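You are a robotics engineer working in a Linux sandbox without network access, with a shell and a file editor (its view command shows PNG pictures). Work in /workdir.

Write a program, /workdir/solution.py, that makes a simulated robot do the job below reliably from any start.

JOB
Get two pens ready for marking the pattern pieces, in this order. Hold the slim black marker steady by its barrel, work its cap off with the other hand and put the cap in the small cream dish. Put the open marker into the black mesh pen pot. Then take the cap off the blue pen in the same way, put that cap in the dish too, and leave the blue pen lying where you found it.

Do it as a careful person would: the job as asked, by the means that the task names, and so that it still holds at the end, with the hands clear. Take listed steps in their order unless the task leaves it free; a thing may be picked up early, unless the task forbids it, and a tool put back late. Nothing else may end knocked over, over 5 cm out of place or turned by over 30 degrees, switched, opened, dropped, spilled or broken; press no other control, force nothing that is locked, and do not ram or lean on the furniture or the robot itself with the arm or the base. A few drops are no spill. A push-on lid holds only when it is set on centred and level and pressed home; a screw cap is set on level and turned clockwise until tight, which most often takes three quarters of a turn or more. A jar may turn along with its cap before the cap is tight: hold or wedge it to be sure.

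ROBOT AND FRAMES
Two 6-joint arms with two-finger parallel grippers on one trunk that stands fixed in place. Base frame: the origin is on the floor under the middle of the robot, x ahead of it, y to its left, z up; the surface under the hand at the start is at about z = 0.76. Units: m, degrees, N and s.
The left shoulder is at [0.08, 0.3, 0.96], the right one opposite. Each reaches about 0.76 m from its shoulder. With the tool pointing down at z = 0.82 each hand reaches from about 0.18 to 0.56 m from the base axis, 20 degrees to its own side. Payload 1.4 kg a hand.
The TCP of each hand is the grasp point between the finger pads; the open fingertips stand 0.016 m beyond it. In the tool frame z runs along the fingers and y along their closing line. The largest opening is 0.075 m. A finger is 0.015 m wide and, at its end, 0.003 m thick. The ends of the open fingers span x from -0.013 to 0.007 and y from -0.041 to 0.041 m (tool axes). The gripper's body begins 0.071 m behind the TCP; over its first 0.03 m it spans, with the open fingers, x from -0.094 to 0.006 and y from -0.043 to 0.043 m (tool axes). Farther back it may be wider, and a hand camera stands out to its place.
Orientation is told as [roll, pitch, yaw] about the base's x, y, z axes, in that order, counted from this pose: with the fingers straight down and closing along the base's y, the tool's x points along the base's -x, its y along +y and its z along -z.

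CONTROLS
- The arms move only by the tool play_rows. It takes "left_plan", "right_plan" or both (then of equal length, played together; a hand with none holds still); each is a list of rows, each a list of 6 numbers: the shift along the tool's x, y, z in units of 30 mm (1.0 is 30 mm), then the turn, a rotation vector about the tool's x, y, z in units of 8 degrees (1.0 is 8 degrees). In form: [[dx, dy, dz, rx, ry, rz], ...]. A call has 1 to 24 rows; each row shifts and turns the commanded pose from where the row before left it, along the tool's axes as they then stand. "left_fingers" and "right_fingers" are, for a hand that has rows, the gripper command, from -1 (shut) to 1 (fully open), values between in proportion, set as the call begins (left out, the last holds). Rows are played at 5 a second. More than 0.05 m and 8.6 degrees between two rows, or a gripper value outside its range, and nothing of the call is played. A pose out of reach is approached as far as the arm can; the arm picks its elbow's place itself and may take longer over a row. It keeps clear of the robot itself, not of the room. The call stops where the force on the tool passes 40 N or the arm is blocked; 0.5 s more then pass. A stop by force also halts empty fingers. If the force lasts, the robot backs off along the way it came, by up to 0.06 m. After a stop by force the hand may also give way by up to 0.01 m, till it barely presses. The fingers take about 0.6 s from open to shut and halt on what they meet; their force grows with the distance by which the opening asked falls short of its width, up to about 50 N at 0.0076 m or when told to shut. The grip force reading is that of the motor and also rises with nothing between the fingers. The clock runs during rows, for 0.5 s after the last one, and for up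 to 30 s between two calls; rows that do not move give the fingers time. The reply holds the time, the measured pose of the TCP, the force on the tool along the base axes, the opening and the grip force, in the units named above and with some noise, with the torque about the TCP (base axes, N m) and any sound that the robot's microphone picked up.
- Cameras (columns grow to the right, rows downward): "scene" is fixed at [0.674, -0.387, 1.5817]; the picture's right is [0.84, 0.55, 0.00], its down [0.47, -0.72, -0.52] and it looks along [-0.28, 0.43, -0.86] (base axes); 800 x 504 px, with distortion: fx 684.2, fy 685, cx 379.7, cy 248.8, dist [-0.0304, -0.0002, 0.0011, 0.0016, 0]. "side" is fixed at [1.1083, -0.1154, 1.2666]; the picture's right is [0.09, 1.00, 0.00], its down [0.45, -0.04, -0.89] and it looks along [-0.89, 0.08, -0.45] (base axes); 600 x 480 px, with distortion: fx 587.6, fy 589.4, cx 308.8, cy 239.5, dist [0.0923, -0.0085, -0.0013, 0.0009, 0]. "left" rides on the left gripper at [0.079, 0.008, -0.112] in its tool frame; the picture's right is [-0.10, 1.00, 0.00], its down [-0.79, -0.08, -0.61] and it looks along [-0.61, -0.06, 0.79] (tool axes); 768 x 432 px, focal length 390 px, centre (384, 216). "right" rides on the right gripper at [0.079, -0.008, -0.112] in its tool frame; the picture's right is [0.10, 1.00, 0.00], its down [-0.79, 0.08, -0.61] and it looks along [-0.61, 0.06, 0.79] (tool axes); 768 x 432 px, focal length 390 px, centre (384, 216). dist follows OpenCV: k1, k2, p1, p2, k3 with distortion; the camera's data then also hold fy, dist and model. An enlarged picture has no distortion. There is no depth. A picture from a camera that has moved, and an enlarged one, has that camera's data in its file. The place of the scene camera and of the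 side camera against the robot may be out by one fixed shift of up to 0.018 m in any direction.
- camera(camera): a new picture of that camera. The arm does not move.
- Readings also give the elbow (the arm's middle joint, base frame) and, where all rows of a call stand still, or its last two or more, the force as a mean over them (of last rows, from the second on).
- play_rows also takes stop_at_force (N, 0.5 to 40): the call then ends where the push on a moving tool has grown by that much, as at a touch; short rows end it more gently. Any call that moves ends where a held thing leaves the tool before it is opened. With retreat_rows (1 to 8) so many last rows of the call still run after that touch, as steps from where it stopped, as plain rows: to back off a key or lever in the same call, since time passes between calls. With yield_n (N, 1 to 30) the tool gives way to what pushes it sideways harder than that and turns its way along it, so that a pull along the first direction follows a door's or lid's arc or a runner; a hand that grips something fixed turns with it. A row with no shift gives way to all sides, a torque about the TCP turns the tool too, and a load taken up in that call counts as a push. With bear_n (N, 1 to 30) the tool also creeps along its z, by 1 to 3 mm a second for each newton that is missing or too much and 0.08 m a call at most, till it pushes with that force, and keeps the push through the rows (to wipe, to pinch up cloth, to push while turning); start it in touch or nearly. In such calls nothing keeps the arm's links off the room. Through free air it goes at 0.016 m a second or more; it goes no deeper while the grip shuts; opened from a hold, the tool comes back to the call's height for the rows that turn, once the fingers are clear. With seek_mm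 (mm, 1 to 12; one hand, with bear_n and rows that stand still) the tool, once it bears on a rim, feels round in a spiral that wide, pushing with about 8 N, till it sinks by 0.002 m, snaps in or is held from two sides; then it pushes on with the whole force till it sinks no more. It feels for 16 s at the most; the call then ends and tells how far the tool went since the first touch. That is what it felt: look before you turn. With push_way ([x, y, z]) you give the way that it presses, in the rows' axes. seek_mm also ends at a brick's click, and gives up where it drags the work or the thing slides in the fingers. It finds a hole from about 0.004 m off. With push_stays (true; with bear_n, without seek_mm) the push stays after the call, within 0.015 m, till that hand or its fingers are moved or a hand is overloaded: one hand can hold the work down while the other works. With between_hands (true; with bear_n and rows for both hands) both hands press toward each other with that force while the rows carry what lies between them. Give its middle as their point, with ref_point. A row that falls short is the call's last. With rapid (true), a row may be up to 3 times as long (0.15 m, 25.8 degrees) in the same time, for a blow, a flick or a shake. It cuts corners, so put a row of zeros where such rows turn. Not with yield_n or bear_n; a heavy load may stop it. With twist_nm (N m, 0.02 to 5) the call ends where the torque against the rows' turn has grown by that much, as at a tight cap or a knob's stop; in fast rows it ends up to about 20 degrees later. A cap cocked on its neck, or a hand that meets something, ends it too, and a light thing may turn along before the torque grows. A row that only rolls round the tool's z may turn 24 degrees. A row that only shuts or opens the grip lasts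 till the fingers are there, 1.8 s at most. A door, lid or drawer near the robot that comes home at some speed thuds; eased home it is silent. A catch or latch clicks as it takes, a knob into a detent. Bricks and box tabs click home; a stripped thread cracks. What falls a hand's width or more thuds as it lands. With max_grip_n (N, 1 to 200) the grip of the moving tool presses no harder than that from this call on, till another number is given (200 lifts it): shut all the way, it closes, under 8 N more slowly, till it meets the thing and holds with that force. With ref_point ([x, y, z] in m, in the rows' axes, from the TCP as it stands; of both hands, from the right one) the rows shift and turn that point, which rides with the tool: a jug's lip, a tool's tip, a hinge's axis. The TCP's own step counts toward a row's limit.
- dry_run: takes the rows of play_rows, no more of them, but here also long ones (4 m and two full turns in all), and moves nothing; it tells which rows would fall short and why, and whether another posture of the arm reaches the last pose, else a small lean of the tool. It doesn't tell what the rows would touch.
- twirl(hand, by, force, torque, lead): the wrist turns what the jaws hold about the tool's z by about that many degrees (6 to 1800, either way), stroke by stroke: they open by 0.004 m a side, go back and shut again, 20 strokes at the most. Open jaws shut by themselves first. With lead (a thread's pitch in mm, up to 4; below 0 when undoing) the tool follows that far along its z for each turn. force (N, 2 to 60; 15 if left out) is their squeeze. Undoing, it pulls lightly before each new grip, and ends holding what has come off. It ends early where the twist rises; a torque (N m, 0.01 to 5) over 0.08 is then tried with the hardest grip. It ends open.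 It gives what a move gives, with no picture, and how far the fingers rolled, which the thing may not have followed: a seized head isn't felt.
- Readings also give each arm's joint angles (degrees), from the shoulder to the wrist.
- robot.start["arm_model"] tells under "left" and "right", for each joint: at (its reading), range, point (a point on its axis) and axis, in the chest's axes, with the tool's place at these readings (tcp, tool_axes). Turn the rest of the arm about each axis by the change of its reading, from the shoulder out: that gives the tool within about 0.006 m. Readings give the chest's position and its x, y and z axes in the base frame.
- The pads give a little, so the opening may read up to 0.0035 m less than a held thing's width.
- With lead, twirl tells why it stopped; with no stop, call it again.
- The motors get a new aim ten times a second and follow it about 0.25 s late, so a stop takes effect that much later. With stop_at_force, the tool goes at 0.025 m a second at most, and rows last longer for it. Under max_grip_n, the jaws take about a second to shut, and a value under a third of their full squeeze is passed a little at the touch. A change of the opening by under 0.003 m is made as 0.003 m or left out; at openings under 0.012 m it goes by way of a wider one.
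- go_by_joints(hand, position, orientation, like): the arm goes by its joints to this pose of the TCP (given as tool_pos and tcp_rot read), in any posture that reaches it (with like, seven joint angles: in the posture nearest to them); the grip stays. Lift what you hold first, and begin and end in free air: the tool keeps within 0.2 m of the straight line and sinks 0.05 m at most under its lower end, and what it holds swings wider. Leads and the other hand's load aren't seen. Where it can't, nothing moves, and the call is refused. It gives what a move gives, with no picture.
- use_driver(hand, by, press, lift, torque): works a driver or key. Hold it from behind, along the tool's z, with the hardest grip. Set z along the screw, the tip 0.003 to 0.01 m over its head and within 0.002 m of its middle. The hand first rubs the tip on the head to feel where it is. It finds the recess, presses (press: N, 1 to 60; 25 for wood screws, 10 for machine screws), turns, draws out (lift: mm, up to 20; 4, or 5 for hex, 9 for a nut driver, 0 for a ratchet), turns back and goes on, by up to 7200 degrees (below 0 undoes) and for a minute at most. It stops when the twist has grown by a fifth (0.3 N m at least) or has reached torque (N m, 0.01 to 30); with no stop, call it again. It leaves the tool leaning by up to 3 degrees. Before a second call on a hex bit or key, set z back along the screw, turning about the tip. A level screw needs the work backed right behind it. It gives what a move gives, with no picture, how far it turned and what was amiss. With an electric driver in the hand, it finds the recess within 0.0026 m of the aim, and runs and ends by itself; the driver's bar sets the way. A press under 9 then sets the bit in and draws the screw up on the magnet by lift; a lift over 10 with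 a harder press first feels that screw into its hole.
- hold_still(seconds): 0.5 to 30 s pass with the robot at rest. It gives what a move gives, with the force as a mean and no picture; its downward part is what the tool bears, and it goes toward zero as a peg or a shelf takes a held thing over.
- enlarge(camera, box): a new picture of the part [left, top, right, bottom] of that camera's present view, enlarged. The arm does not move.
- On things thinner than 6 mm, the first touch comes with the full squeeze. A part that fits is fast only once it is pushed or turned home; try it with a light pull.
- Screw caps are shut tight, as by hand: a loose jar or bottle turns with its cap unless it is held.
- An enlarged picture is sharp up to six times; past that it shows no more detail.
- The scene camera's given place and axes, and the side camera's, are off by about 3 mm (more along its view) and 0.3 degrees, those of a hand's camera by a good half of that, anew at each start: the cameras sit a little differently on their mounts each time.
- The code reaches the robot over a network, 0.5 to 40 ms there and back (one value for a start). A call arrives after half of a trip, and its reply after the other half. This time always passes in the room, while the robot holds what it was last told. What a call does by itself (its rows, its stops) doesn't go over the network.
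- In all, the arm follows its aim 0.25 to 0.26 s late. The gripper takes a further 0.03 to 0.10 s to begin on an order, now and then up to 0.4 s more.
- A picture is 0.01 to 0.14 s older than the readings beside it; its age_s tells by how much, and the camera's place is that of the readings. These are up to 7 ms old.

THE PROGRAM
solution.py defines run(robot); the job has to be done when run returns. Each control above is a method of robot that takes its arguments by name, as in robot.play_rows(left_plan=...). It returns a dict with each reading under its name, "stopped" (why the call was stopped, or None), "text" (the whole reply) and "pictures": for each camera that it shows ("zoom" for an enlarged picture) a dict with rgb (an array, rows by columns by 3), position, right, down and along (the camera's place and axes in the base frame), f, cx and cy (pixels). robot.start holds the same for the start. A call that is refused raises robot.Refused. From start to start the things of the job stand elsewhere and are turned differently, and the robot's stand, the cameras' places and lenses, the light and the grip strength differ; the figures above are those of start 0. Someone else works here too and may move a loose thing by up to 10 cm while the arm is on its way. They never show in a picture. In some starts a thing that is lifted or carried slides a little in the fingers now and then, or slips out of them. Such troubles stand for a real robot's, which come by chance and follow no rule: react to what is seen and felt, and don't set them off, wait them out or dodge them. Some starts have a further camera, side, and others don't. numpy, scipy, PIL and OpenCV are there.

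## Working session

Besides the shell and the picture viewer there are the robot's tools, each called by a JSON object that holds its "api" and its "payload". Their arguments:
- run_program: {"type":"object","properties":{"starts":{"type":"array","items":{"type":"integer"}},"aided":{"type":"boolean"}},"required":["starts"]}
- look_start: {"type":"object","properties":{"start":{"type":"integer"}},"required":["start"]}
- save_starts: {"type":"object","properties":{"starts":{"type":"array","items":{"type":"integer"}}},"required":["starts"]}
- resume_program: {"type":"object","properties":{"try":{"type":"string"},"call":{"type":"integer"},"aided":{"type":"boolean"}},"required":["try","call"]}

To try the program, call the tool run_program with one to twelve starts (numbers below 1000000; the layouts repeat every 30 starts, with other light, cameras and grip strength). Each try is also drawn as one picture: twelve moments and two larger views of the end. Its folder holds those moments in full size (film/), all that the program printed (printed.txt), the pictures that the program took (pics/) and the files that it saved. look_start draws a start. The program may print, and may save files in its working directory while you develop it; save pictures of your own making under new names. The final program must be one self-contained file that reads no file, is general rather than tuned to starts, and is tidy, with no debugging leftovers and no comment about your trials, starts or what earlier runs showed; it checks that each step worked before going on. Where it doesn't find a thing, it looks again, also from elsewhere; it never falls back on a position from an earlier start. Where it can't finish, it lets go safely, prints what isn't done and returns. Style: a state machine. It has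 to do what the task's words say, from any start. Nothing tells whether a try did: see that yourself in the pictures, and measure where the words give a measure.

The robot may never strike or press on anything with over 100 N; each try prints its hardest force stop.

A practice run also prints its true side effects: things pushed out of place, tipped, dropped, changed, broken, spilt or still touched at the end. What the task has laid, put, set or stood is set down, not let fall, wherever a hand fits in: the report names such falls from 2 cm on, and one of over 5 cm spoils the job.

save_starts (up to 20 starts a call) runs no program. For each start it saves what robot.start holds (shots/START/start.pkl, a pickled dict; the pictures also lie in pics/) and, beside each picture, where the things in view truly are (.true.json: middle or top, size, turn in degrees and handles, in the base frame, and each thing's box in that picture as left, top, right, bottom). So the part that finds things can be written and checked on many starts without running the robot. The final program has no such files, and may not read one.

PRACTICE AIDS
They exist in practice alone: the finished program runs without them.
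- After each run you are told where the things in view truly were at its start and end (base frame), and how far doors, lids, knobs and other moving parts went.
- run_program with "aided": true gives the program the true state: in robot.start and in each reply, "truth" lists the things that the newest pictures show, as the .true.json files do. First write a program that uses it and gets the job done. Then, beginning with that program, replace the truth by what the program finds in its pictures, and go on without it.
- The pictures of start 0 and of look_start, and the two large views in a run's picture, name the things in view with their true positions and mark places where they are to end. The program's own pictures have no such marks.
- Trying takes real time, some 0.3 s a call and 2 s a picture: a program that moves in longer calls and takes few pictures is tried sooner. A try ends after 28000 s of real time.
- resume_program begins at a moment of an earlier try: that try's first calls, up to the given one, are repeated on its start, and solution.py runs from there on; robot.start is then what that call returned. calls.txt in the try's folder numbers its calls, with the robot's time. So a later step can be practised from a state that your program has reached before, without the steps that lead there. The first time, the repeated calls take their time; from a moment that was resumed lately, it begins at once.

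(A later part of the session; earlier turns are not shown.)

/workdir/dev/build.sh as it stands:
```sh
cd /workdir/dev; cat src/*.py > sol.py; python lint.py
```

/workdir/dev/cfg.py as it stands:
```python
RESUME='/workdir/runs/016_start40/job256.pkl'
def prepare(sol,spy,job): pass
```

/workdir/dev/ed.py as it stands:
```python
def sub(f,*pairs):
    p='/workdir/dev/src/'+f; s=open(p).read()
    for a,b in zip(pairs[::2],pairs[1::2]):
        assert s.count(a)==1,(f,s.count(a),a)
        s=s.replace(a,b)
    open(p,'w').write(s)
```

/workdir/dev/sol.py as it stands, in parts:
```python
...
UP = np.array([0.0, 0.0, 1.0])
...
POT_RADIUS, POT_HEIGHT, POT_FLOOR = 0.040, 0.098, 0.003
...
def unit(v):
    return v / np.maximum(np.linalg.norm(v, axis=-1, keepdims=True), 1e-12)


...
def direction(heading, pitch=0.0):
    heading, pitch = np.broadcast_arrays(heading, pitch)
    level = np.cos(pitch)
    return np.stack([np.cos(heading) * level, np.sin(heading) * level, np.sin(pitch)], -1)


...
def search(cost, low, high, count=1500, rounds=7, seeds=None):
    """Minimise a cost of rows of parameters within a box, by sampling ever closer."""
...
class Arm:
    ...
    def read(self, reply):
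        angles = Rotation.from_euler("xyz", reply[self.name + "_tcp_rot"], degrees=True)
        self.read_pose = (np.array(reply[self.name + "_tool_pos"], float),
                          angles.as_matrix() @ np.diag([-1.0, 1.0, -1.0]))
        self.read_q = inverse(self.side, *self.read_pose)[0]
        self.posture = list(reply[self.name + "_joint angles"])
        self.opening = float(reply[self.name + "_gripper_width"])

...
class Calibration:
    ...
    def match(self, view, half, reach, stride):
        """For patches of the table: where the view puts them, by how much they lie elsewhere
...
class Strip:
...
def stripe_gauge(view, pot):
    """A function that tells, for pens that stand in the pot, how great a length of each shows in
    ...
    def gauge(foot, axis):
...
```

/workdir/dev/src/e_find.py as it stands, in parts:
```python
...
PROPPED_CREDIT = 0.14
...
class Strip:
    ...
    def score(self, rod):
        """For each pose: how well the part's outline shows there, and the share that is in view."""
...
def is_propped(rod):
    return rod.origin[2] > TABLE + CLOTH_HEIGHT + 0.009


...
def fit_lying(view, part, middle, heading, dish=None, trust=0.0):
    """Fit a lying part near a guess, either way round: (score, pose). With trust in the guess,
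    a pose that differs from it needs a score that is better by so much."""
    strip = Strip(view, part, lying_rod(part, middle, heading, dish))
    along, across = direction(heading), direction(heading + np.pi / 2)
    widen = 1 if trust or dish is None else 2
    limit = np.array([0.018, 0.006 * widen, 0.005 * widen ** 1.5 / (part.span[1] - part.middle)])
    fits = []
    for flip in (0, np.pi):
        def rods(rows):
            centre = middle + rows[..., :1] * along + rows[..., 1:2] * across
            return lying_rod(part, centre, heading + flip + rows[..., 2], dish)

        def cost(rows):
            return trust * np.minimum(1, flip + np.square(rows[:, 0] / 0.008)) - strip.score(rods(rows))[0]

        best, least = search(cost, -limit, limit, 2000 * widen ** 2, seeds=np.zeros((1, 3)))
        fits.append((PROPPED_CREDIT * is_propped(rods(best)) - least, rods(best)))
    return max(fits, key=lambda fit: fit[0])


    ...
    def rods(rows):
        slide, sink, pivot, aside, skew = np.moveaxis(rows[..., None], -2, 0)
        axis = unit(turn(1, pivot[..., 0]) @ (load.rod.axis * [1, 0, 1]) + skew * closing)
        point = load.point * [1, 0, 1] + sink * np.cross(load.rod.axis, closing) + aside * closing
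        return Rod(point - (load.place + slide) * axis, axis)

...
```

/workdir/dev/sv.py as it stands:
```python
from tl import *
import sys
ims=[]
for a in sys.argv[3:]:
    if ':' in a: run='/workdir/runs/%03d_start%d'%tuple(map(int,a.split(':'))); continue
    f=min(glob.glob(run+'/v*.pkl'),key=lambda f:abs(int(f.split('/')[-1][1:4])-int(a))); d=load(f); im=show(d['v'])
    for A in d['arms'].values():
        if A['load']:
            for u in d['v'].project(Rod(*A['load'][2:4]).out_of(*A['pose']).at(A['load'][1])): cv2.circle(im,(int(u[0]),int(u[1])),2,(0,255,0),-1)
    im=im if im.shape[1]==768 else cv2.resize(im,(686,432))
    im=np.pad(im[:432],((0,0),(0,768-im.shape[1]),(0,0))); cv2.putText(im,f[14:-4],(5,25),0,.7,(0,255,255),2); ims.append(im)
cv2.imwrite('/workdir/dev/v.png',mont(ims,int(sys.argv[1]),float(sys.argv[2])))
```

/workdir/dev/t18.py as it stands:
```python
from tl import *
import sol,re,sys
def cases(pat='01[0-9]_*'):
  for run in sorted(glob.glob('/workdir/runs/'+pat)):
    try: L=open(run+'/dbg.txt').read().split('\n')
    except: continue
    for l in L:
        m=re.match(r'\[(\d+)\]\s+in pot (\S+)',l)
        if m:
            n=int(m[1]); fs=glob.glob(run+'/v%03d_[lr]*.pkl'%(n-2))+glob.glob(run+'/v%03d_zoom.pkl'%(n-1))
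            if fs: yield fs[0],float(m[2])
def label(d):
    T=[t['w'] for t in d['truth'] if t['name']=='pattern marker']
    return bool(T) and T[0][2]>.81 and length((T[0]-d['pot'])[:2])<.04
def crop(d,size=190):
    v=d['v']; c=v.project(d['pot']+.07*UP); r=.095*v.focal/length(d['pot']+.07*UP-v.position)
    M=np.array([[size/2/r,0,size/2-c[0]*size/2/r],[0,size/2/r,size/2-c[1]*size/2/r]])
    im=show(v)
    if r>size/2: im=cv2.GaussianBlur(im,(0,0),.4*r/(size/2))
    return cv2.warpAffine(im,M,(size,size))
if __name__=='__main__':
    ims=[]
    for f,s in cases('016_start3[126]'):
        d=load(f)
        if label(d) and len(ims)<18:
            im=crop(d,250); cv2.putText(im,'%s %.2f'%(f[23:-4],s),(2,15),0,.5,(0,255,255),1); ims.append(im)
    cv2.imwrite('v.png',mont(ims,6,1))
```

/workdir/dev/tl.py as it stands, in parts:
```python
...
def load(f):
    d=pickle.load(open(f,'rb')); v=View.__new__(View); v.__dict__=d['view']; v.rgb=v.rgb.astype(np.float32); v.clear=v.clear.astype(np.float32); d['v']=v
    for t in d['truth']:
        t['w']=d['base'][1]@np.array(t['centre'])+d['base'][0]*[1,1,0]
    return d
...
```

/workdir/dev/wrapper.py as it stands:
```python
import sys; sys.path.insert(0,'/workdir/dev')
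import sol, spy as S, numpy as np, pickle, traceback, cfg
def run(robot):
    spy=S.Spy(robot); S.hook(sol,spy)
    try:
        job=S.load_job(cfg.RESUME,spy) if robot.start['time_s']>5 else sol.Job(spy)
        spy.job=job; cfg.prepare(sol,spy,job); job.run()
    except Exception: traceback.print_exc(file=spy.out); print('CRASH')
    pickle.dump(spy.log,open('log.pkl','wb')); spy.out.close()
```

View /workdir/dev/v.png

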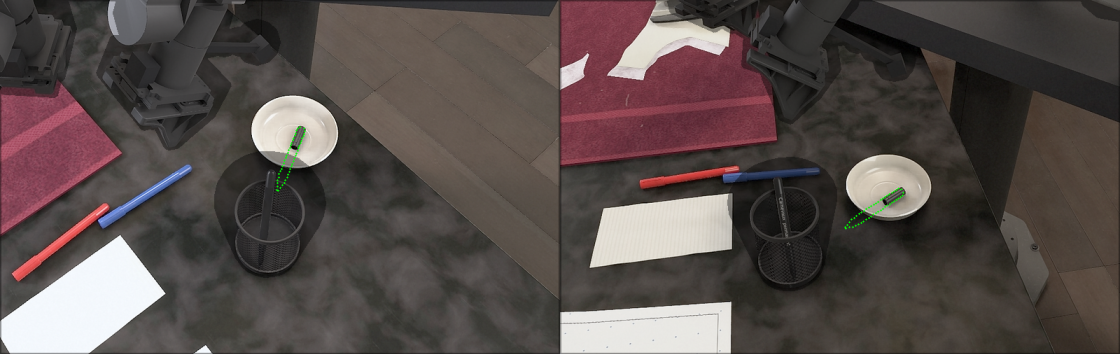

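```bash
cd /workdir/dev; cat > e1.py <<'E'
from ed import sub
sub('e_find.py',"        fits.append((PROPPED_CREDIT * is_propped(rods(best)) - least, rods(best)))",
'''        if is_propped(rods(best)):
            hidden = 0 if trust else max(0, 0.8 - strip.score(rods(best[None]))[1][0])
            least -= PROPPED_CREDIT - 0.7 * hidden
        fits.append((-least, rods(best)))''')
s=open('cfg_faults.py').read()
a=s.index('F={'); b=s.index('def prepare')
s=s[:a]+'''F={34:[('POT_BARREL','open black marker',1,.85,'drop'),('DISH_CAP',"blue pen's cap",1,.7,'drop')],
   38:[('JOIN_HANDS','black marker',1,.55,'drop')],
   39:[('JOIN_HANDS','black marker',1,.7,'drop'),('JOIN_HANDS','blue pen',1,.6,'drop')],
   42:[('JOIN_HANDS','black marker',1,.45,'drop'),('RETURN_BARREL','open blue pen',1,.3,'drop')],
   43:[('JOIN_HANDS','black marker',1,.6,'drop'),('POT_BARREL','open black marker',1,.95,'drop')],
   44:[('DISH_CAP',"black marker's cap",1,.3,'drop'),('JOIN_HANDS','blue pen',1,.8,'drop')],
   45:[('DISH_CAP',"open black marker",1,.5,'drop'),('DISH_CAP',"open blue pen",1,.5,'drop'),('POT_BARREL','open black marker',1,.75,'drop')],
   66:[('POT_BARREL','open black marker',1,.6,'drop'),('DISH_CAP',"blue pen's cap",1,.1,'drop')],
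}
'''+s[b:]
open('cfg.py','w').write(s)
E
python e1.py; sh build.sh; cp wrapper.py ../solution.py
```

```text
(no output)
```

{"api": "run_program", "payload": {"starts": [34,38,39,42,43,44,45,66], "aided": true}}

```text
start 34: the program ran to its end; ended at 474 s after 297 calls; force stops 0; side effects: none; picture: runs/019_start34/film.png
truly, at the start (base frame, m): pattern marker middle [0.516, 0.116, 0.766], turned -135.0 degrees; button dish middle [0.383, 0.03, 0.776], turned -164.0 degrees; pen pot middle [0.48, -0.074, 0.809], turned -37.0 degrees; blue fabric pen middle [0.442, -0.149, 0.766], turned -135.0 degrees; red fabric pen middle [0.515, -0.245, 0.766], turned -128.0 degrees; pen cap middle [0.481, -0.191, 0.766], turned -135.0 degrees; pen cap middle [0.473, 0.155, 0.766], turned -135.0 degrees; pen cap middle [0.559, -0.283, 0.766], turned -128.0 degrees; pocket welt piece middle [0.601, -0.205, 0.761], its own corners [[0.573, -0.106, 0.76], [0.502, -0.177, 0.76], [0.629, -0.304, 0.761], [0.7, -0.233, 0.76]], 100% lying open; steam iron middle [0.141, -0.614, 0.829], turned 164.0 degrees
truly, at the end (base frame, m): pattern marker middle [0.38, -0.069, 0.765], turned -69.0 degrees; button dish middle [0.383, 0.03, 0.776], turned -164.0 degrees; pen pot middle [0.48, -0.074, 0.809], turned -37.0 degrees; blue fabric pen middle [0.435, -0.142, 0.765], turned -134.0 degrees; red fabric pen middle [0.515, -0.245, 0.766], turned -128.0 degrees; pen cap middle [0.559, -0.283, 0.766], turned -128.0 degrees; pocket welt piece middle [0.601, -0.205, 0.761], its own corners [[0.573, -0.106, 0.76], [0.502, -0.177, 0.76], [0.629, -0.304, 0.761], [0.7, -0.233, 0.76]], 100% lying open; pen cap middle [0.384, 0.037, 0.773], turned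 -107.0 degrees; pen cap middle [0.372, 0.015, 0.773], turned 36.0 degrees; interfacing offcut middle [0.473, -0.634, 0.766], its own corners [[0.467, -0.597, 0.766], [0.413, -0.653, 0.767], [0.489, -0.661, 0.766], [0.548, -0.645, 0.766]], 100% lying open; steam iron middle [0.141, -0.614, 0.829], turned 164.0 degrees; pattern weight middle [0.795, 0.103, 0.775], turned -135.0 degrees
truly, parts that move: steam slider slides from 0 (shut) to 10 (open) mm: 0 at the start, 0 to 0 on the way, 0 at the end; fill flap turns from 0 (shut) to 120 (open) degrees: -0 at the start, -0 to -0 on the way, -0 at the end; spray button slides from 0 (shut) to 5 (open) mm: -0 at the start, -0 to -0 on the way, -0 at the end; steam shot button slides from 0 (shut) to 5 (open) mm: -0 at the start, -0 to -0 on the way, -0 at the end; heat dial turns from 0 (shut) to 270 (open) degrees: 0 at the start, 0 to 0 on the way, 0 at the end
Setback in POT_BARREL: a move ended early: stopped: the held thing left the tool
Setback in JOIN_HANDS: a move ended early: stopped in row 4 (left hand): the held thing left the tool; the commanded pose is now the measured one
Setback in DISH_CAP: a move ended early: stopped: the held thing left the tool
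The job is done.

start 38: the program ran to its end; ended at 446 s after 276 calls; force stops 0; side effects: none; picture: runs/019_start38/film.png
truly, at the start (base frame, m): pattern marker middle [0.622, 0.081, 0.766], turned -135.0 degrees; button dish middle [0.45, 0.065, 0.776], turned -34.0 degrees; pen pot middle [0.661, -0.08, 0.809], turned 162.0 degrees; blue fabric pen middle [0.548, -0.184, 0.766], turned -135.0 degrees; pen cap middle [0.587, -0.227, 0.766], turned -135.0 degrees; red fabric pen middle [0.621, -0.28, 0.766], turned -128.0 degrees; pen cap middle [0.579, 0.12, 0.766], turned -135.0 degrees; pen cap middle [0.665, -0.318, 0.766], turned -128.0 degrees; pocket welt piece middle [0.707, -0.24, 0.761], its own corners [[0.679, -0.142, 0.76], [0.608, -0.212, 0.76], [0.735, -0.339, 0.761], [0.806, -0.269, 0.76]], 100% lying open; spray button middle [0.282, -0.65, 0.877], slid to -0.0 (shut 0.0, open 0.005); heat dial middle [0.241, -0.647, 0.836], turned to 0.0 degrees (shut 0.0, open 270.0); steam iron middle [0.247, -0.649, 0.829], turned 164.0 degrees; interfacing offcut middle [0.579, -0.67, 0.766], its own corners [[0.573, -0.633, 0.766], [0.519, -0.688, 0.767], [0.595, -0.696, 0.766], [0.655, -0.68, 0.766]], 100% lying open
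truly, at the end (base frame, m): pattern marker middle [0.664, -0.077, 0.82], turned 47.0 degrees; button dish middle [0.448, 0.064, 0.776], turned -33.0 degrees; pen pot middle [0.661, -0.08, 0.809], turned 162.0 degrees; blue fabric pen middle [0.555, -0.176, 0.765], turned -137.0 degrees; red fabric pen middle [0.621, -0.28, 0.766], turned -128.0 degrees; pen cap middle [0.453, 0.078, 0.773], turned 27.0 degrees; pen cap middle [0.446, 0.047, 0.773], turned 45.0 degrees; pen cap middle [0.665, -0.318, 0.766], turned -128.0 degrees; pocket welt piece middle [0.707, -0.24, 0.761], its own corners [[0.679, -0.142, 0.76], [0.608, -0.212, 0.76], [0.735, -0.339, 0.761], [0.806, -0.269, 0.76]], 100% lying open; spray button middle [0.282, -0.65, 0.877], slid to -0.0 (shut 0.0, open 0.005); heat dial middle [0.241, -0.647, 0.836], turned to 0.0 degrees (shut 0.0, open 270.0); steam iron middle [0.247, -0.649, 0.829], turned 164.0 degrees; interfacing offcut middle [0.579, -0.67, 0.766], its own corners [[0.573, -0.633, 0.766], [0.519, -0.688, 0.767], [0.595, -0.696, 0.766], [0.655, -0.68, 0.766]], 100% lying open
truly, parts that move: spray button slides from 0 (shut) to 5 (open) mm: -0 at the start, -0 to -0 on the way, -0 at the end; heat dial turns from 0 (shut) to 270 (open) degrees: 0 at the start, 0 to 0 on the way, 0 at the end; steam slider slides from 0 (shut) to 10 (open) mm: 0 at the start, 0 to 0 on the way, 0 at the end; fill flap turns from 0 (shut) to 120 (open) degrees: -0 at the start, -0 to -0 on the way, -0 at the end; steam shot button slides from 0 (shut) to 5 (open) mm: -0 at the start, -0 to -0 on the way, -0 at the end
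Setback in JOIN_HANDS: a move ended early: stopped: the held thing left the tool
The job is done.

start 39: the program ran to its end; ended at 490 s after 299 calls; force stops 0; side effects: none; picture: runs/019_start39/film.png
truly, at the start (base frame, m): pattern marker middle [0.622, 0.152, 0.766], turned -135.0 degrees; button dish middle [0.42, 0.058, 0.776], turned -103.0 degrees; pen pot middle [0.573, -0.019, 0.809], turned 47.0 degrees; blue fabric pen middle [0.548, -0.113, 0.766], turned -135.0 degrees; pen cap middle [0.579, 0.191, 0.766], turned -135.0 degrees; pen cap middle [0.587, -0.156, 0.766], turned -135.0 degrees; red fabric pen middle [0.621, -0.209, 0.766], turned -128.0 degrees; pen cap middle [0.665, -0.247, 0.766], turned -128.0 degrees; spray button middle [0.282, -0.579, 0.877], slid to -0.0 (shut 0.0, open 0.005); steam slider middle [0.301, -0.588, 0.866], slid to 0.0 (shut 0.0, open 0.01); fill flap middle [0.318, -0.598, 0.857], turned to -0.0 degrees (shut 0.0, open 120.0); steam shot button middle [0.278, -0.595, 0.877], slid to -0.0 (shut 0.0, open 0.005); heat dial middle [0.241, -0.576, 0.836], turned to 0.0 degrees (shut 0.0, open 270.0); steam iron middle [0.247, -0.578, 0.829], turned 164.0 degrees; self clean button middle [0.151, -0.551, 0.894], slid to -0.0 (shut 0.0, open 0.002); pocket welt piece middle [0.707, -0.17, 0.761], its own corners [[0.679, -0.071, 0.76], [0.608, -0.141, 0.76], [0.735, -0.269, 0.761], [0.806, -0.198, 0.76]], 100% lying open
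truly, at the end (base frame, m): pattern marker middle [0.576, -0.018, 0.82], turned 164.0 degrees; button dish middle [0.418, 0.059, 0.776], turned -102.0 degrees; pen pot middle [0.574, -0.019, 0.809], turned 47.0 degrees; blue fabric pen middle [0.551, -0.102, 0.765], turned -136.0 degrees; pen cap middle [0.414, 0.07, 0.773], turned -153.0 degrees; red fabric pen middle [0.621, -0.209, 0.766], turned -128.0 degrees; pen cap middle [0.427, 0.043, 0.773], turned 107.0 degrees; pen cap middle [0.665, -0.247, 0.766], turned -128.0 degrees; spray button middle [0.282, -0.579, 0.877], slid to -0.0 (shut 0.0, open 0.005); steam slider middle [0.301, -0.588, 0.866], slid to 0.0 (shut 0.0, open 0.01); fill flap middle [0.318, -0.598, 0.857], turned to -0.0 degrees (shut 0.0, open 120.0); steam shot button middle [0.278, -0.595, 0.877], slid to -0.0 (shut 0.0, open 0.005); heat dial middle [0.241, -0.576, 0.836], turned to 0.0 degrees (shut 0.0, open 270.0); steam iron middle [0.247, -0.578, 0.829], turned 164.0 degrees; self clean button middle [0.151, -0.551, 0.894], slid to -0.0 (shut 0.0, open 0.002); pocket welt piece middle [0.707, -0.17, 0.761], its own corners [[0.679, -0.071, 0.76], [0.608, -0.141, 0.76], [0.735, -0.269, 0.761], [0.806, -0.198, 0.76]], 100% lying open
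truly, parts that move: spray button slides from 0 (shut) to 5 (open) mm: -0 at the start, -0 to -0 on the way, -0 at the end; steam slider slides from 0 (shut) to 10 (open) mm: 0 at the start, 0 to 0 on the way, 0 at the end; fill flap turns from 0 (shut) to 120 (open) degrees: -0 at the start, -0 to -0 on the way, -0 at the end; steam shot button slides from 0 (shut) to 5 (open) mm: -0 at the start, -0 to -0 on the way, -0 at the end; heat dial turns from 0 (shut) to 270 (open) degrees: 0 at the start, 0 to 0 on the way, 0 at the end; self clean button slides from 0 (shut) to 2 (open) mm: -0 at the start, -0 to -0 on the way, -0 at the end
Setback in JOIN_HANDS: a move ended early: stopped: the held thing left the tool
Setback in JOIN_HANDS: a move ended early: stopped: the held thing left the tool
The job is done.

start 42: the program ran to its end; ended at 499 s after 307 calls; force stops 0; side effects: none; picture: runs/019_start42/film.png
truly, at the start (base frame, m): pattern marker middle [0.622, 0.152, 0.766], turned -135.0 degrees; button dish middle [0.508, 0.087, 0.776], turned 113.0 degrees; pen pot middle [0.598, -0.051, 0.809], turned -70.0 degrees; blue fabric pen middle [0.548, -0.113, 0.766], turned -135.0 degrees; pen cap middle [0.579, 0.191, 0.766], turned -135.0 degrees; red fabric pen middle [0.621, -0.209, 0.766], turned -128.0 degrees; pen cap middle [0.587, -0.156, 0.766], turned -135.0 degrees; pen cap middle [0.665, -0.247, 0.766], turned -128.0 degrees; spray button middle [0.282, -0.579, 0.877], slid to -0.0 (shut 0.0, open 0.005); steam slider middle [0.301, -0.588, 0.866], slid to 0.0 (shut 0.0, open 0.01); fill flap middle [0.318, -0.598, 0.857], turned to -0.0 degrees (shut 0.0, open 120.0); steam shot button middle [0.278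, -0.595, 0.877], slid to -0.0 (shut 0.0, open 0.005); heat dial middle [0.241, -0.576, 0.836], turned to 0.0 degrees (shut 0.0, open 270.0); steam iron middle [0.247, -0.578, 0.829], turned 164.0 degrees; self clean button middle [0.151, -0.551, 0.894], slid to -0.0 (shut 0.0, open 0.002); pocket welt piece middle [0.707, -0.17, 0.761], its own corners [[0.679, -0.071, 0.76], [0.608, -0.141, 0.76], [0.735, -0.269, 0.761], [0.806, -0.198, 0.76]], 100% lying open
truly, at the end (base frame, m): pattern marker middle [0.601, -0.05, 0.819], turned -43.0 degrees; button dish middle [0.508, 0.088, 0.776], turned 113.0 degrees; pen pot middle [0.598, -0.051, 0.809], turned -70.0 degrees; blue fabric pen middle [0.552, -0.104, 0.765], turned -137.0 degrees; pen cap middle [0.506, 0.099, 0.773], turned -151.0 degrees; red fabric pen middle [0.621, -0.209, 0.766], turned -128.0 degrees; pen cap middle [0.497, 0.072, 0.773], turned 89.0 degrees; pen cap middle [0.665, -0.247, 0.766], turned -128.0 degrees; spray button middle [0.282, -0.579, 0.877], slid to -0.0 (shut 0.0, open 0.005); steam slider middle [0.301, -0.588, 0.866], slid to 0.0 (shut 0.0, open 0.01); fill flap middle [0.318, -0.598, 0.857], turned to -0.0 degrees (shut 0.0, open 120.0); steam shot button middle [0.278, -0.595, 0.877], slid to -0.0 (shut 0.0, open 0.005); heat dial middle [0.241, -0.576, 0.836], turned to 0.0 degrees (shut 0.0, open 270.0); steam iron middle [0.247, -0.578, 0.829], turned 164.0 degrees; pocket welt piece middle [0.707, -0.17, 0.761], its own corners [[0.679, -0.071, 0.76], [0.608, -0.141, 0.76], [0.735, -0.269, 0.761], [0.806, -0.198, 0.76]], 100% lying open; self clean button middle [0.151, -0.551, 0.894], slid to -0.0 (shut 0.0, open 0.002)
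truly, parts that move: spray button slides from 0 (shut) to 5 (open) mm: -0 at the start, -0 to -0 on the way, -0 at the end; steam slider slides from 0 (shut) to 10 (open) mm: 0 at the start, 0 to 0 on the way, 0 at the end; fill flap turns from 0 (shut) to 120 (open) degrees: -0 at the start, -0 to -0 on the way, -0 at the end; steam shot button slides from 0 (shut) to 5 (open) mm: -0 at the start, -0 to -0 on the way, -0 at the end; heat dial turns from 0 (shut) to 270 (open) degrees: 0 at the start, 0 to 0 on the way, 0 at the end; self clean button slides from 0 (shut) to 2 (open) mm: -0 at the start, -0 to -0 on the way, -0 at the end
Setback in JOIN_HANDS: a move ended early: stopped: the held thing left the tool
Setback in RETURN_BARREL: a move ended early: stopped: the held thing left the tool
The job is done.

start 43: the program ran to its end; ended at 565 s after 307 calls; force stops 0; side effects: none; picture: runs/019_start43/film.png
truly, at the start (base frame, m): pattern marker middle [0.622, 0.081, 0.766], turned -135.0 degrees; button dish middle [0.397, 0.01, 0.776], turned -92.0 degrees; pen pot middle [0.577, -0.1, 0.809], turned -90.0 degrees; blue fabric pen middle [0.548, -0.184, 0.766], turned -135.0 degrees; pen cap middle [0.587, -0.227, 0.766], turned -135.0 degrees; red fabric pen middle [0.621, -0.28, 0.766], turned -128.0 degrees; pen cap middle [0.579, 0.12, 0.766], turned -135.0 degrees; pen cap middle [0.665, -0.318, 0.766], turned -128.0 degrees; pocket welt piece middle [0.707, -0.24, 0.761], its own corners [[0.679, -0.142, 0.76], [0.608, -0.212, 0.76], [0.735, -0.339, 0.761], [0.806, -0.269, 0.76]], 100% lying open; spray button middle [0.282, -0.65, 0.877], slid to -0.0 (shut 0.0, open 0.005); steam slider middle [0.301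, -0.659, 0.866], slid to 0.0 (shut 0.0, open 0.01); fill flap middle [0.318, -0.669, 0.857], turned to -0.0 degrees (shut 0.0, open 120.0); heat dial middle [0.241, -0.647, 0.836], turned to 0.0 degrees (shut 0.0, open 270.0); steam shot button middle [0.278, -0.666, 0.877], slid to -0.0 (shut 0.0, open 0.005); steam iron middle [0.247, -0.649, 0.829], turned 164.0 degrees; self clean button middle [0.151, -0.622, 0.894], slid to -0.0 (shut 0.0, open 0.002)
truly, at the end (base frame, m): pattern marker middle [0.524, -0.046, 0.766], turned -179.0 degrees; button dish middle [0.397, 0.01, 0.776], turned -92.0 degrees; pen pot middle [0.577, -0.1, 0.809], turned -90.0 degrees; blue fabric pen middle [0.548, -0.184, 0.766], turned -135.0 degrees; pen cap middle [0.587, -0.227, 0.766], turned -135.0 degrees; red fabric pen middle [0.621, -0.28, 0.766], turned -128.0 degrees; pen cap middle [0.665, -0.318, 0.766], turned -128.0 degrees; pen cap middle [0.523, 0.011, 0.766], turned -179.0 degrees; pocket welt piece middle [0.707, -0.24, 0.761], its own corners [[0.679, -0.142, 0.76], [0.608, -0.212, 0.76], [0.735, -0.339, 0.761], [0.806, -0.269, 0.76]], 100% lying open; spray button middle [0.282, -0.65, 0.877], slid to -0.0 (shut 0.0, open 0.005); steam slider middle [0.301, -0.659, 0.866], slid to 0.0 (shut 0.0, open 0.01); fill flap middle [0.318, -0.669, 0.857], turned to -0.0 degrees (shut 0.0, open 120.0); heat dial middle [0.241, -0.647, 0.836], turned to 0.0 degrees (shut 0.0, open 270.0); steam shot button middle [0.278, -0.666, 0.877], slid to -0.0 (shut 0.0, open 0.005); steam iron middle [0.247, -0.649, 0.829], turned 164.0 degrees; self clean button middle [0.151, -0.622, 0.894], slid to -0.0 (shut 0.0, open 0.002)
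truly, parts that move: spray button slides from 0 (shut) to 5 (open) mm: -0 at the start, -0 to -0 on the way, -0 at the end; steam slider slides from 0 (shut) to 10 (open) mm: 0 at the start, 0 to 0 on the way, 0 at the end; fill flap turns from 0 (shut) to 120 (open) degrees: -0 at the start, -0 to -0 on the way, -0 at the end; heat dial turns from 0 (shut) to 270 (open) degrees: 0 at the start, 0 to 0 on the way, 0 at the end; steam shot button slides from 0 (shut) to 5 (open) mm: -0 at the start, -0 to -0 on the way, -0 at the end; self clean button slides from 0 (shut) to 2 (open) mm: -0 at the start, -0 to -0 on the way, -0 at the end
Setback in JOIN_HANDS: a move ended early: stopped: the held thing left the tool
Setback in FETCH_PEN: the black marker does not show under the hand
Setback in FETCH_PEN: the black marker is nowhere to be seen
Setback in FETCH_PEN: the black marker does not show under the hand
Setback in FETCH_PEN: the black marker does not show under the hand
Setback in FETCH_PEN: the black marker does not show under the hand
Setback in FETCH_PEN: the black marker does not show under the hand
Setback in FETCH_PEN: the black marker does not show under the hand
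Setback in FETCH_PEN: the black marker does not show under the hand
Not done: take the cap off the black marker; put the black marker's cap in the dish; put the open black marker in the pen pot; take the cap off the blue pen; put the blue pen's cap in the dish; put the open blue pen back in its place.

start 44: the program ran to its end; ended at 493 s after 301 calls; force stops 0; side effects: none; picture: runs/019_start44/film.png
truly, at the start (base frame, m): pattern marker middle [0.551, 0.081, 0.766], turned -135.0 degrees; button dish middle [0.413, 0.055, 0.776], turned -141.0 degrees; pen pot middle [0.576, -0.059, 0.809], turned -26.0 degrees; blue fabric pen middle [0.477, -0.184, 0.766], turned -135.0 degrees; pen cap middle [0.516, -0.227, 0.766], turned -135.0 degrees; red fabric pen middle [0.55, -0.28, 0.766], turned -128.0 degrees; pen cap middle [0.594, -0.318, 0.766], turned -128.0 degrees; pen cap middle [0.509, 0.12, 0.766], turned -135.0 degrees; pocket welt piece middle [0.636, -0.24, 0.761], its own corners [[0.608, -0.142, 0.76], [0.538, -0.212, 0.76], [0.665, -0.339, 0.761], [0.735, -0.269, 0.76]], 100% lying open; spray button middle [0.211, -0.65, 0.877], slid to -0.0 (shut 0.0, open 0.005); fill flap middle [0.247, -0.669, 0.857], turned to -0.0 degrees (shut 0.0, open 120.0); steam shot button middle [0.207, -0.666, 0.877], slid to -0.0 (shut 0.0, open 0.005); heat dial middle [0.17, -0.647, 0.836], turned to 0.0 degrees (shut 0.0, open 270.0); steam iron middle [0.177, -0.649, 0.829], turned 164.0 degrees
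truly, at the end (base frame, m): pattern marker middle [0.572, -0.064, 0.82], turned -160.0 degrees; button dish middle [0.415, 0.057, 0.776], turned -140.0 degrees; pen pot middle [0.576, -0.059, 0.809], turned -26.0 degrees; blue fabric pen middle [0.482, -0.178, 0.765], turned 43.0 degrees; red fabric pen middle [0.55, -0.28, 0.766], turned -128.0 degrees; pen cap middle [0.594, -0.318, 0.766], turned -128.0 degrees; pen cap middle [0.413, 0.066, 0.773], turned 75.0 degrees; pen cap middle [0.424, 0.036, 0.775], turned -102.0 degrees; pocket welt piece middle [0.636, -0.24, 0.761], its own corners [[0.608, -0.142, 0.76], [0.538, -0.212, 0.76], [0.665, -0.339, 0.761], [0.735, -0.269, 0.76]], 100% lying open; spray button middle [0.211, -0.65, 0.877], slid to -0.0 (shut 0.0, open 0.005); fill flap middle [0.247, -0.669, 0.857], turned to -0.0 degrees (shut 0.0, open 120.0); steam shot button middle [0.207, -0.666, 0.877], slid to -0.0 (shut 0.0, open 0.005); heat dial middle [0.17, -0.647, 0.836], turned to 0.0 degrees (shut 0.0, open 270.0); steam iron middle [0.177, -0.649, 0.829], turned 164.0 degrees
truly, parts that move: spray button slides from 0 (shut) to 5 (open) mm: -0 at the start, -0 to -0 on the way, -0 at the end; fill flap turns from 0 (shut) to 120 (open) degrees: -0 at the start, -0 to -0 on the way, -0 at the end; steam shot button slides from 0 (shut) to 5 (open) mm: -0 at the start, -0 to -0 on the way, -0 at the end; heat dial turns from 0 (shut) to 270 (open) degrees: 0 at the start, 0 to 0 on the way, 0 at the end; steam slider slides from 0 (shut) to 10 (open) mm: 0 at the start, 0 to 0 on the way, 0 at the end
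Setback in DISH_CAP: a move ended early: stopped: the held thing left the tool
Setback in JOIN_HANDS: a move ended early: stopped: the held thing left the tool
The job is done.

start 45: the program ran to its end; ended at 1247 s after 770 calls; force stops 0; side effects: none; picture: runs/019_start45/film.png
truly, at the start (base frame, m): pattern marker middle [0.587, 0.116, 0.766], turned -135.0 degrees; button dish middle [0.457, 0.04, 0.776], turned -122.0 degrees; pen pot middle [0.563, -0.062, 0.809], turned 69.0 degrees; blue fabric pen middle [0.512, -0.149, 0.766], turned -135.0 degrees; pen cap middle [0.551, -0.191, 0.766], turned -135.0 degrees; red fabric pen middle [0.586, -0.245, 0.766], turned -128.0 degrees; pen cap middle [0.544, 0.155, 0.766], turned -135.0 degrees; pen cap middle [0.629, -0.283, 0.766], turned -128.0 degrees; pocket welt piece middle [0.672, -0.205, 0.761], its own corners [[0.644, -0.106, 0.76], [0.573, -0.177, 0.76], [0.7, -0.304, 0.761], [0.771, -0.233, 0.76]], 100% lying open
truly, at the end (base frame, m): pattern marker middle [0.4, -0.183, 0.767], turned -160.0 degrees; button dish middle [0.457, 0.04, 0.776], turned -122.0 degrees; pen pot middle [0.563, -0.062, 0.809], turned 69.0 degrees; blue fabric pen middle [0.512, -0.149, 0.766], turned -135.0 degrees; pen cap middle [0.551, -0.191, 0.766], turned -135.0 degrees; red fabric pen middle [0.586, -0.245, 0.766], turned -128.0 degrees; pen cap middle [0.518, 0.143, 0.766], turned -116.0 degrees; pen cap middle [0.629, -0.283, 0.766], turned -128.0 degrees; pocket welt piece middle [0.672, -0.205, 0.761], its own corners [[0.644, -0.106, 0.76], [0.573, -0.177, 0.76], [0.7, -0.304, 0.761], [0.771, -0.233, 0.76]], 100% lying open; interfacing offcut middle [0.544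, -0.634, 0.766], its own corners [[0.537, -0.597, 0.766], [0.483, -0.653, 0.767], [0.559, -0.661, 0.766], [0.619, -0.645, 0.766]], 100% lying open
truly, parts that move: spray button slides from 0 (shut) to 5 (open) mm: -0 at the start, -0 to -0 on the way, -0 at the end; steam slider slides from 0 (shut) to 10 (open) mm: 0 at the start, 0 to 0 on the way, 0 at the end; fill flap turns from 0 (shut) to 120 (open) degrees: -0 at the start, -0 to -0 on the way, -0 at the end; heat dial turns from 0 (shut) to 270 (open) degrees: 0 at the start, 0 to 0 on the way, 0 at the end
Setback in DISH_CAP: a move ended early: stopped: the held thing left the tool
Setback in RECOVER: the dish is nowhere to be seen
Setback in RECOVER: the dish is nowhere to be seen
Setback in RECOVER: the dish is nowhere to be seen
Setback in RECOVER: the dish is nowhere to be seen
Setback in RECOVER: the dish is nowhere to be seen
Setback in RECOVER: no clear way for the right arm
Setback in RECOVER: the dish is nowhere to be seen
Setback in RECOVER: no clear way for the right arm
Setback in RECOVER: the dish is nowhere to be seen
Setback in RECOVER: no clear way for the right arm
Setback in RECOVER: the dish is nowhere to be seen
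Setback in RECOVER: the dish is nowhere to be seen
Setback in RECOVER: the dish is nowhere to be seen
Setback in RECOVER: the dish is nowhere to be seen
Setback in RECOVER: the dish is nowhere to be seen
Setback in RECOVER: the dish is nowhere to be seen
Setback in RECOVER: no clear way for the right arm
Setback in RECOVER: the dish is nowhere to be seen
Not done: put the black marker's cap in the dish; put the open black marker in the pen pot; take the cap off the blue pen; put the blue pen's cap in the dish; put the open blue pen back in its place.

start 66: the program ran to its end; ended at 595 s after 402 calls; force stops 0; side effects: none; picture: runs/019_start66/film.png
truly, at the start (base frame, m): pattern marker middle [0.657, 0.116, 0.766], turned -135.0 degrees; button dish middle [0.477, 0.059, 0.776], turned -31.0 degrees; pen pot middle [0.757, 0.004, 0.809], turned 131.0 degrees; blue fabric pen middle [0.583, -0.149, 0.766], turned -135.0 degrees; pen cap middle [0.622, -0.191, 0.766], turned -135.0 degrees; pen cap middle [0.615, 0.155, 0.766], turned -135.0 degrees; red fabric pen middle [0.656, -0.245, 0.766], turned -128.0 degrees; pen cap middle [0.7, -0.283, 0.766], turned -128.0 degrees; fill flap middle [0.353, -0.633, 0.857], turned to -0.0 degrees (shut 0.0, open 120.0); steam iron middle [0.283, -0.614, 0.829], turned 164.0 degrees; pocket welt piece middle [0.742, -0.205, 0.761], its own corners [[0.714, -0.106, 0.76], [0.644, -0.177, 0.76], [0.771, -0.304, 0.761], [0.841, -0.233, 0.76]], 100% lying open; interfacing offcut middle [0.614, -0.634, 0.766], its own corners [[0.608, -0.597, 0.766], [0.554, -0.653, 0.767], [0.63, -0.661, 0.766], [0.69, -0.645, 0.766]], 100% lying open
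truly, at the end (base frame, m): pattern marker middle [0.423, -0.088, 0.765], turned 131.0 degrees; button dish middle [0.477, 0.059, 0.776], turned -31.0 degrees; pen pot middle [0.757, 0.004, 0.809], turned 131.0 degrees; blue fabric pen middle [0.591, -0.141, 0.765], turned -137.0 degrees; pen cap middle [0.476, 0.07, 0.773], turned -103.0 degrees; red fabric pen middle [0.656, -0.245, 0.766], turned -128.0 degrees; pen cap middle [0.477, 0.044, 0.773], turned 101.0 degrees; pen cap middle [0.7, -0.283, 0.766], turned -128.0 degrees; fill flap middle [0.353, -0.633, 0.857], turned to -0.0 degrees (shut 0.0, open 120.0); steam iron middle [0.283, -0.614, 0.829], turned 164.0 degrees; pocket welt piece middle [0.738, -0.203, 0.761], its own corners [[0.71, -0.104, 0.76], [0.64, -0.174, 0.76], [0.766, -0.302, 0.761], [0.837, -0.232, 0.76]], 100% lying open; interfacing offcut middle [0.614, -0.634, 0.766], its own corners [[0.608, -0.597, 0.766], [0.554, -0.653, 0.767], [0.63, -0.661, 0.766], [0.69, -0.645, 0.766]], 100% lying open
truly, parts that move: fill flap turns from 0 (shut) to 120 (open) degrees: -0 at the start, -0 to -0 on the way, -0 at the end; spray button slides from 0 (shut) to 5 (open) mm: -0 at the start, -0 to -0 on the way, -0 at the end; heat dial turns from 0 (shut) to 270 (open) degrees: 0 at the start, 0 to 0 on the way, 0 at the end; steam slider slides from 0 (shut) to 10 (open) mm: 0 at the start, 0 to 0 on the way, 0 at the end; steam shot button slides from 0 (shut) to 5 (open) mm: -0 at the start, -0 to -0 on the way, -0 at the end
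Setback in POT_BARREL: a move ended early: stopped: the held thing left the tool
Setback in DISH_CAP: a move ended early: stopped: the held thing left the tool
Setback in FETCH_CAP: no free hand can get at the blue pen's cap
The job is done.
```

```bash
cd /workdir/dev; grep -h "in pot\|inject" ../runs/019_start{34,66}/dbg.txt | cut -c1-110; grep -h "in pot" ../runs/019_start{38,39,42,44}/dbg.txt | tr '\n' ' '; echo; sed -n '/inject/,$p' ../runs/019_start43/dbg.txt | grep -v "==\|option" | head -32 | cut -c1-110;  sed -n '/inject/,$p' ../runs/019_start45/dbg.txt | head -8 | cut -c1-110
```

```text
[109] PRINT inject ['POT_BARREL', 'open black marker', 0, 0.85, 'drop'] [0.3441, -0.1414, 0.9529]
[118]   in pot 12.7
[208] PRINT inject ['DISH_CAP', "blue pen's cap", 0, 0.7, 'drop'] [0.2739, -0.174, 0.8171]
[290]   in pot 10.7
[112] PRINT inject ['POT_BARREL', 'open black marker', 0, 0.6, 'drop'] [0.6414, -0.1062, 0.9155]
[121]   in pot 0.7
[127]   in pot 12.0
[133]   in pot 12.0
[173]   in pot 0.7
[179]   in pot 15.1
[233] PRINT inject ['DISH_CAP', "blue pen's cap", 0, 0.1, 'drop'] [0.6178, -0.01, 0.8015]
[383]   in pot 0.8
[389]   in pot 14.2
[165]   in pot 7.4 [171]   in pot 35.9 [265]   in pot 6.8 [271]   in pot 43.4 [148]   in pot 6.9 [154]   in pot 28.9 [286]   in pot 6.5 [292]   in pot 31.5 [156]   in pot 1.7 [162]   in pot 45.1 [294]   in pot 4.2 [300]   in pot 42.4 [168]   in pot 29.6 [294]   in pot 30.0 
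[64] PRINT inject ['JOIN_HANDS', 'black marker', 0, 0.6, 'drop'] [0.5215, -0.0317, 0.8999]
[64] PRINT heard thud
[64] STOP stopped: the held thing left the tool  0.0 0.0305
[65] PRINT Setback in JOIN_HANDS: a move ended early: stopped: the held thing left the tool
[72]   find black marker 0.69 [-33.2 131.4  -0.1]
[77]   find black marker 0.71 [-261.3  -18.    -0.1]
[80]   find black marker 1.15 [ 1.3  0.3 -0.1]
[80]   grip left (0.06, 0.062) 0
[87]   find black marker 0.92 [-3.5  4.7 -0.1]
[87]   find black marker 0.70 [-22.4 137.   -0.1]
[87]   again black marker None
[92]   find black marker 0.88 [-3.8  2.1 -0.1]
[92]   find black marker 0.62 [-122.   121.    -0.1]
[92]   again black marker None
[92] PRINT Setback in FETCH_PEN: the black marker does not show under the hand
[99]   find black marker 0.65 [-22.5 137.1  -0.1]
[104]   find black marker 0.70 [-226.   158.6   -0.1]
[107]   find black marker 0.97 [ 1.6  0.1 -0.1]
[108]   find black marker 0.66 [-126.1  116.8   -0.1]
[112]   find black marker 0.92 [-3.1  3.1 -0.1]
[113]   find black marker 0.66 [  60.2 -200.7   -0.1]
[116]   find black marker 0.88 [ 1.2 -8.1 -0.1]
[117]   find black marker 0.76 [-255.4  103.    -0.1]
[121]   find black marker 0.72 [205.2 347.4  -0.1]
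[122]   find black marker 0.78 [-95.3 232.7  -0.1]
[125]   find black marker 0.83 [-228.5  164.3   -0.1]
[126]   find black marker 0.76 [-258.8  106.7   -0.1]
[130]   find black marker 0.00 None
[131]   find black marker 0.49 [  64.  -196.1   -0.1]
[135]   find black marker 0.62 [   6.9 -260.8   -0.1]
[136]   find black marker 0.41 [ -72.6 -317.9   -0.1]
[136] PRINT Setback in FETCH_PEN: the black marker is nowhere to be seen
[89] PRINT inject ['DISH_CAP', 'open black marker', 0, 0.5, 'drop'] [0.4131, -0.2262, 0.8032]
[89] PRINT heard None
[89] STOP stopped: the held thing left the tool  0.0115 0.0
[90] PRINT Setback in DISH_CAP: a move ended early: stopped: the held thing left the tool
[90] == RECOVER 132s
[111]   learn right change [-0.1 -0.6 -2.2] resid [-0.  -0.1 -0.2]
[130] PRINT Setback in RECOVER: the dish is nowhere to be seen
[130] == RECOVER 194s
```

```bash
cd /workdir/dev; python sv.py 3 0.68 19:34 117 19:66 177 19:43 72 85 90 19:45 94
```

```text
(no output)
```

View /workdir/dev/v.png

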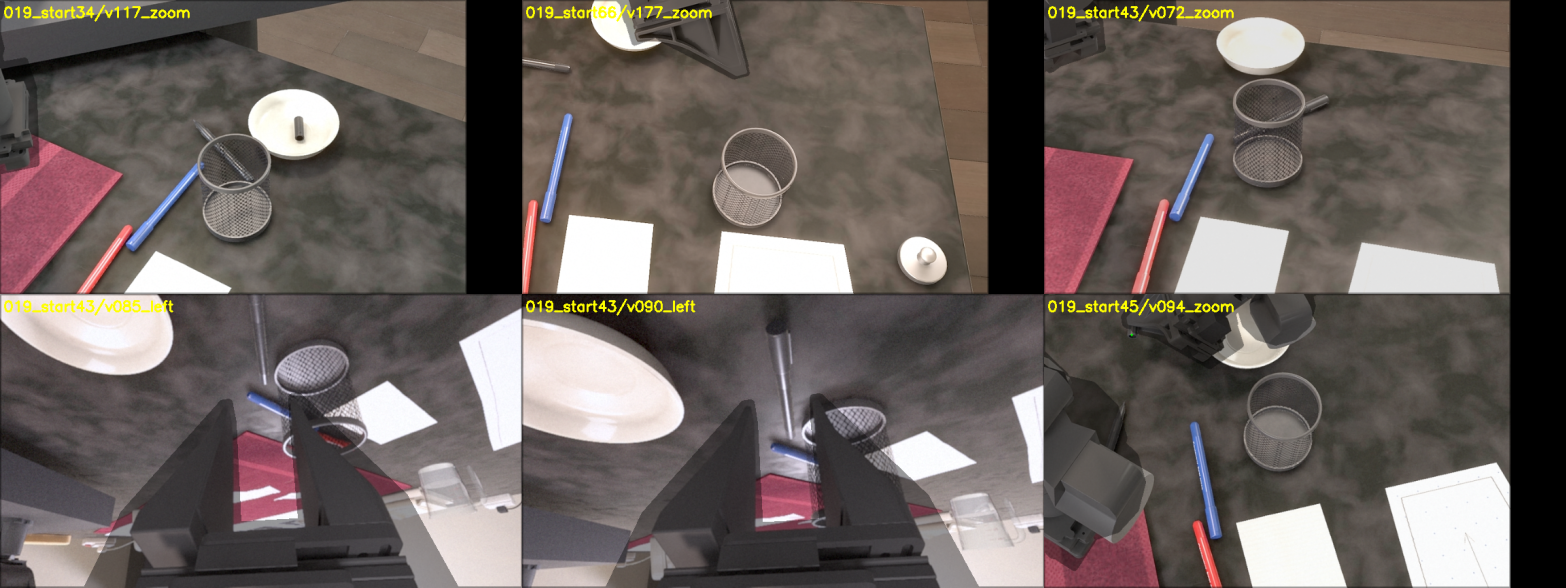

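```bash
cd /workdir/dev; cat > t28.py <<'E'
from t18 import *
from multiprocessing import Pool
def groups():
  G=[]
  for run in sorted(glob.glob('/workdir/runs/01[3469]_*')):
    hands=sorted(glob.glob(run+'/v*_[lr]*.pkl')); last=-99
    for l in open(run+'/dbg.txt'):
        if '==' in l: last=-99
        m=re.match(r'\[(\d+)\]\s+in pot (\S+)',l)
        if m:
            n=int(m[1])
            if last<0: G.append(glob.glob(run+'/v%03d_zoom.pkl'%(n-1)))
            else: G[-1]+=[h for h in hands if last<int(h.split('/')[-1][1:4])<n]
            last=n
  return [g for g in G if len(g)>1]
def one(g):
    D=[load(f) for f in g]; pot=D[-1]['pot']; gauges=[stripe_gauge(d['v'],pot) for d in D]
    def cost(rows):
        heading, swing, out = rows.T[..., None]
        foot = pot + POT_FLOOR * UP - out[..., None] * direction(heading + swing)
        rest = pot + POT_HEIGHT * UP + (POT_RADIUS - 0.008) * direction(heading)
        return -sum(np.minimum(.01,gauge(foot, unit(rest - foot))) for gauge in gauges)
    return label(D[0]),len(g),round(-1000*float(search(cost, [-np.pi, -0.7, -0.02], [np.pi, 0.7, 0.039], 6000)[1]),1),g[0][15:25]
if __name__=='__main__':
    R=Pool(2).map(one,groups())
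    for w in(True,False):
        for n in(2,3): print(w,n,sorted(r[2] for r in R if r[:2]==(w,n)))
E
python t28.py
```

```text
True 2 [10.0, 10.0, 10.0, 10.0, 10.8, 10.9, 11.0, 11.2, 14.9, 15.2, 19.0, 20.0, 20.0]
True 3 [11.6, 15.7, 16.8, 18.1, 19.2, 19.7, 19.8, 20.0, 20.0, 20.0, 21.2]
False 2 [8.9, 10.6]
False 3 [-0.5, -0.4, -0.3, -0.1, 0.4, 0.9, 0.9, 0.9, 1.2, 1.4, 1.4, 1.7, 1.7, 1.8, 2.3, 2.9, 10.0, 10.0]
```

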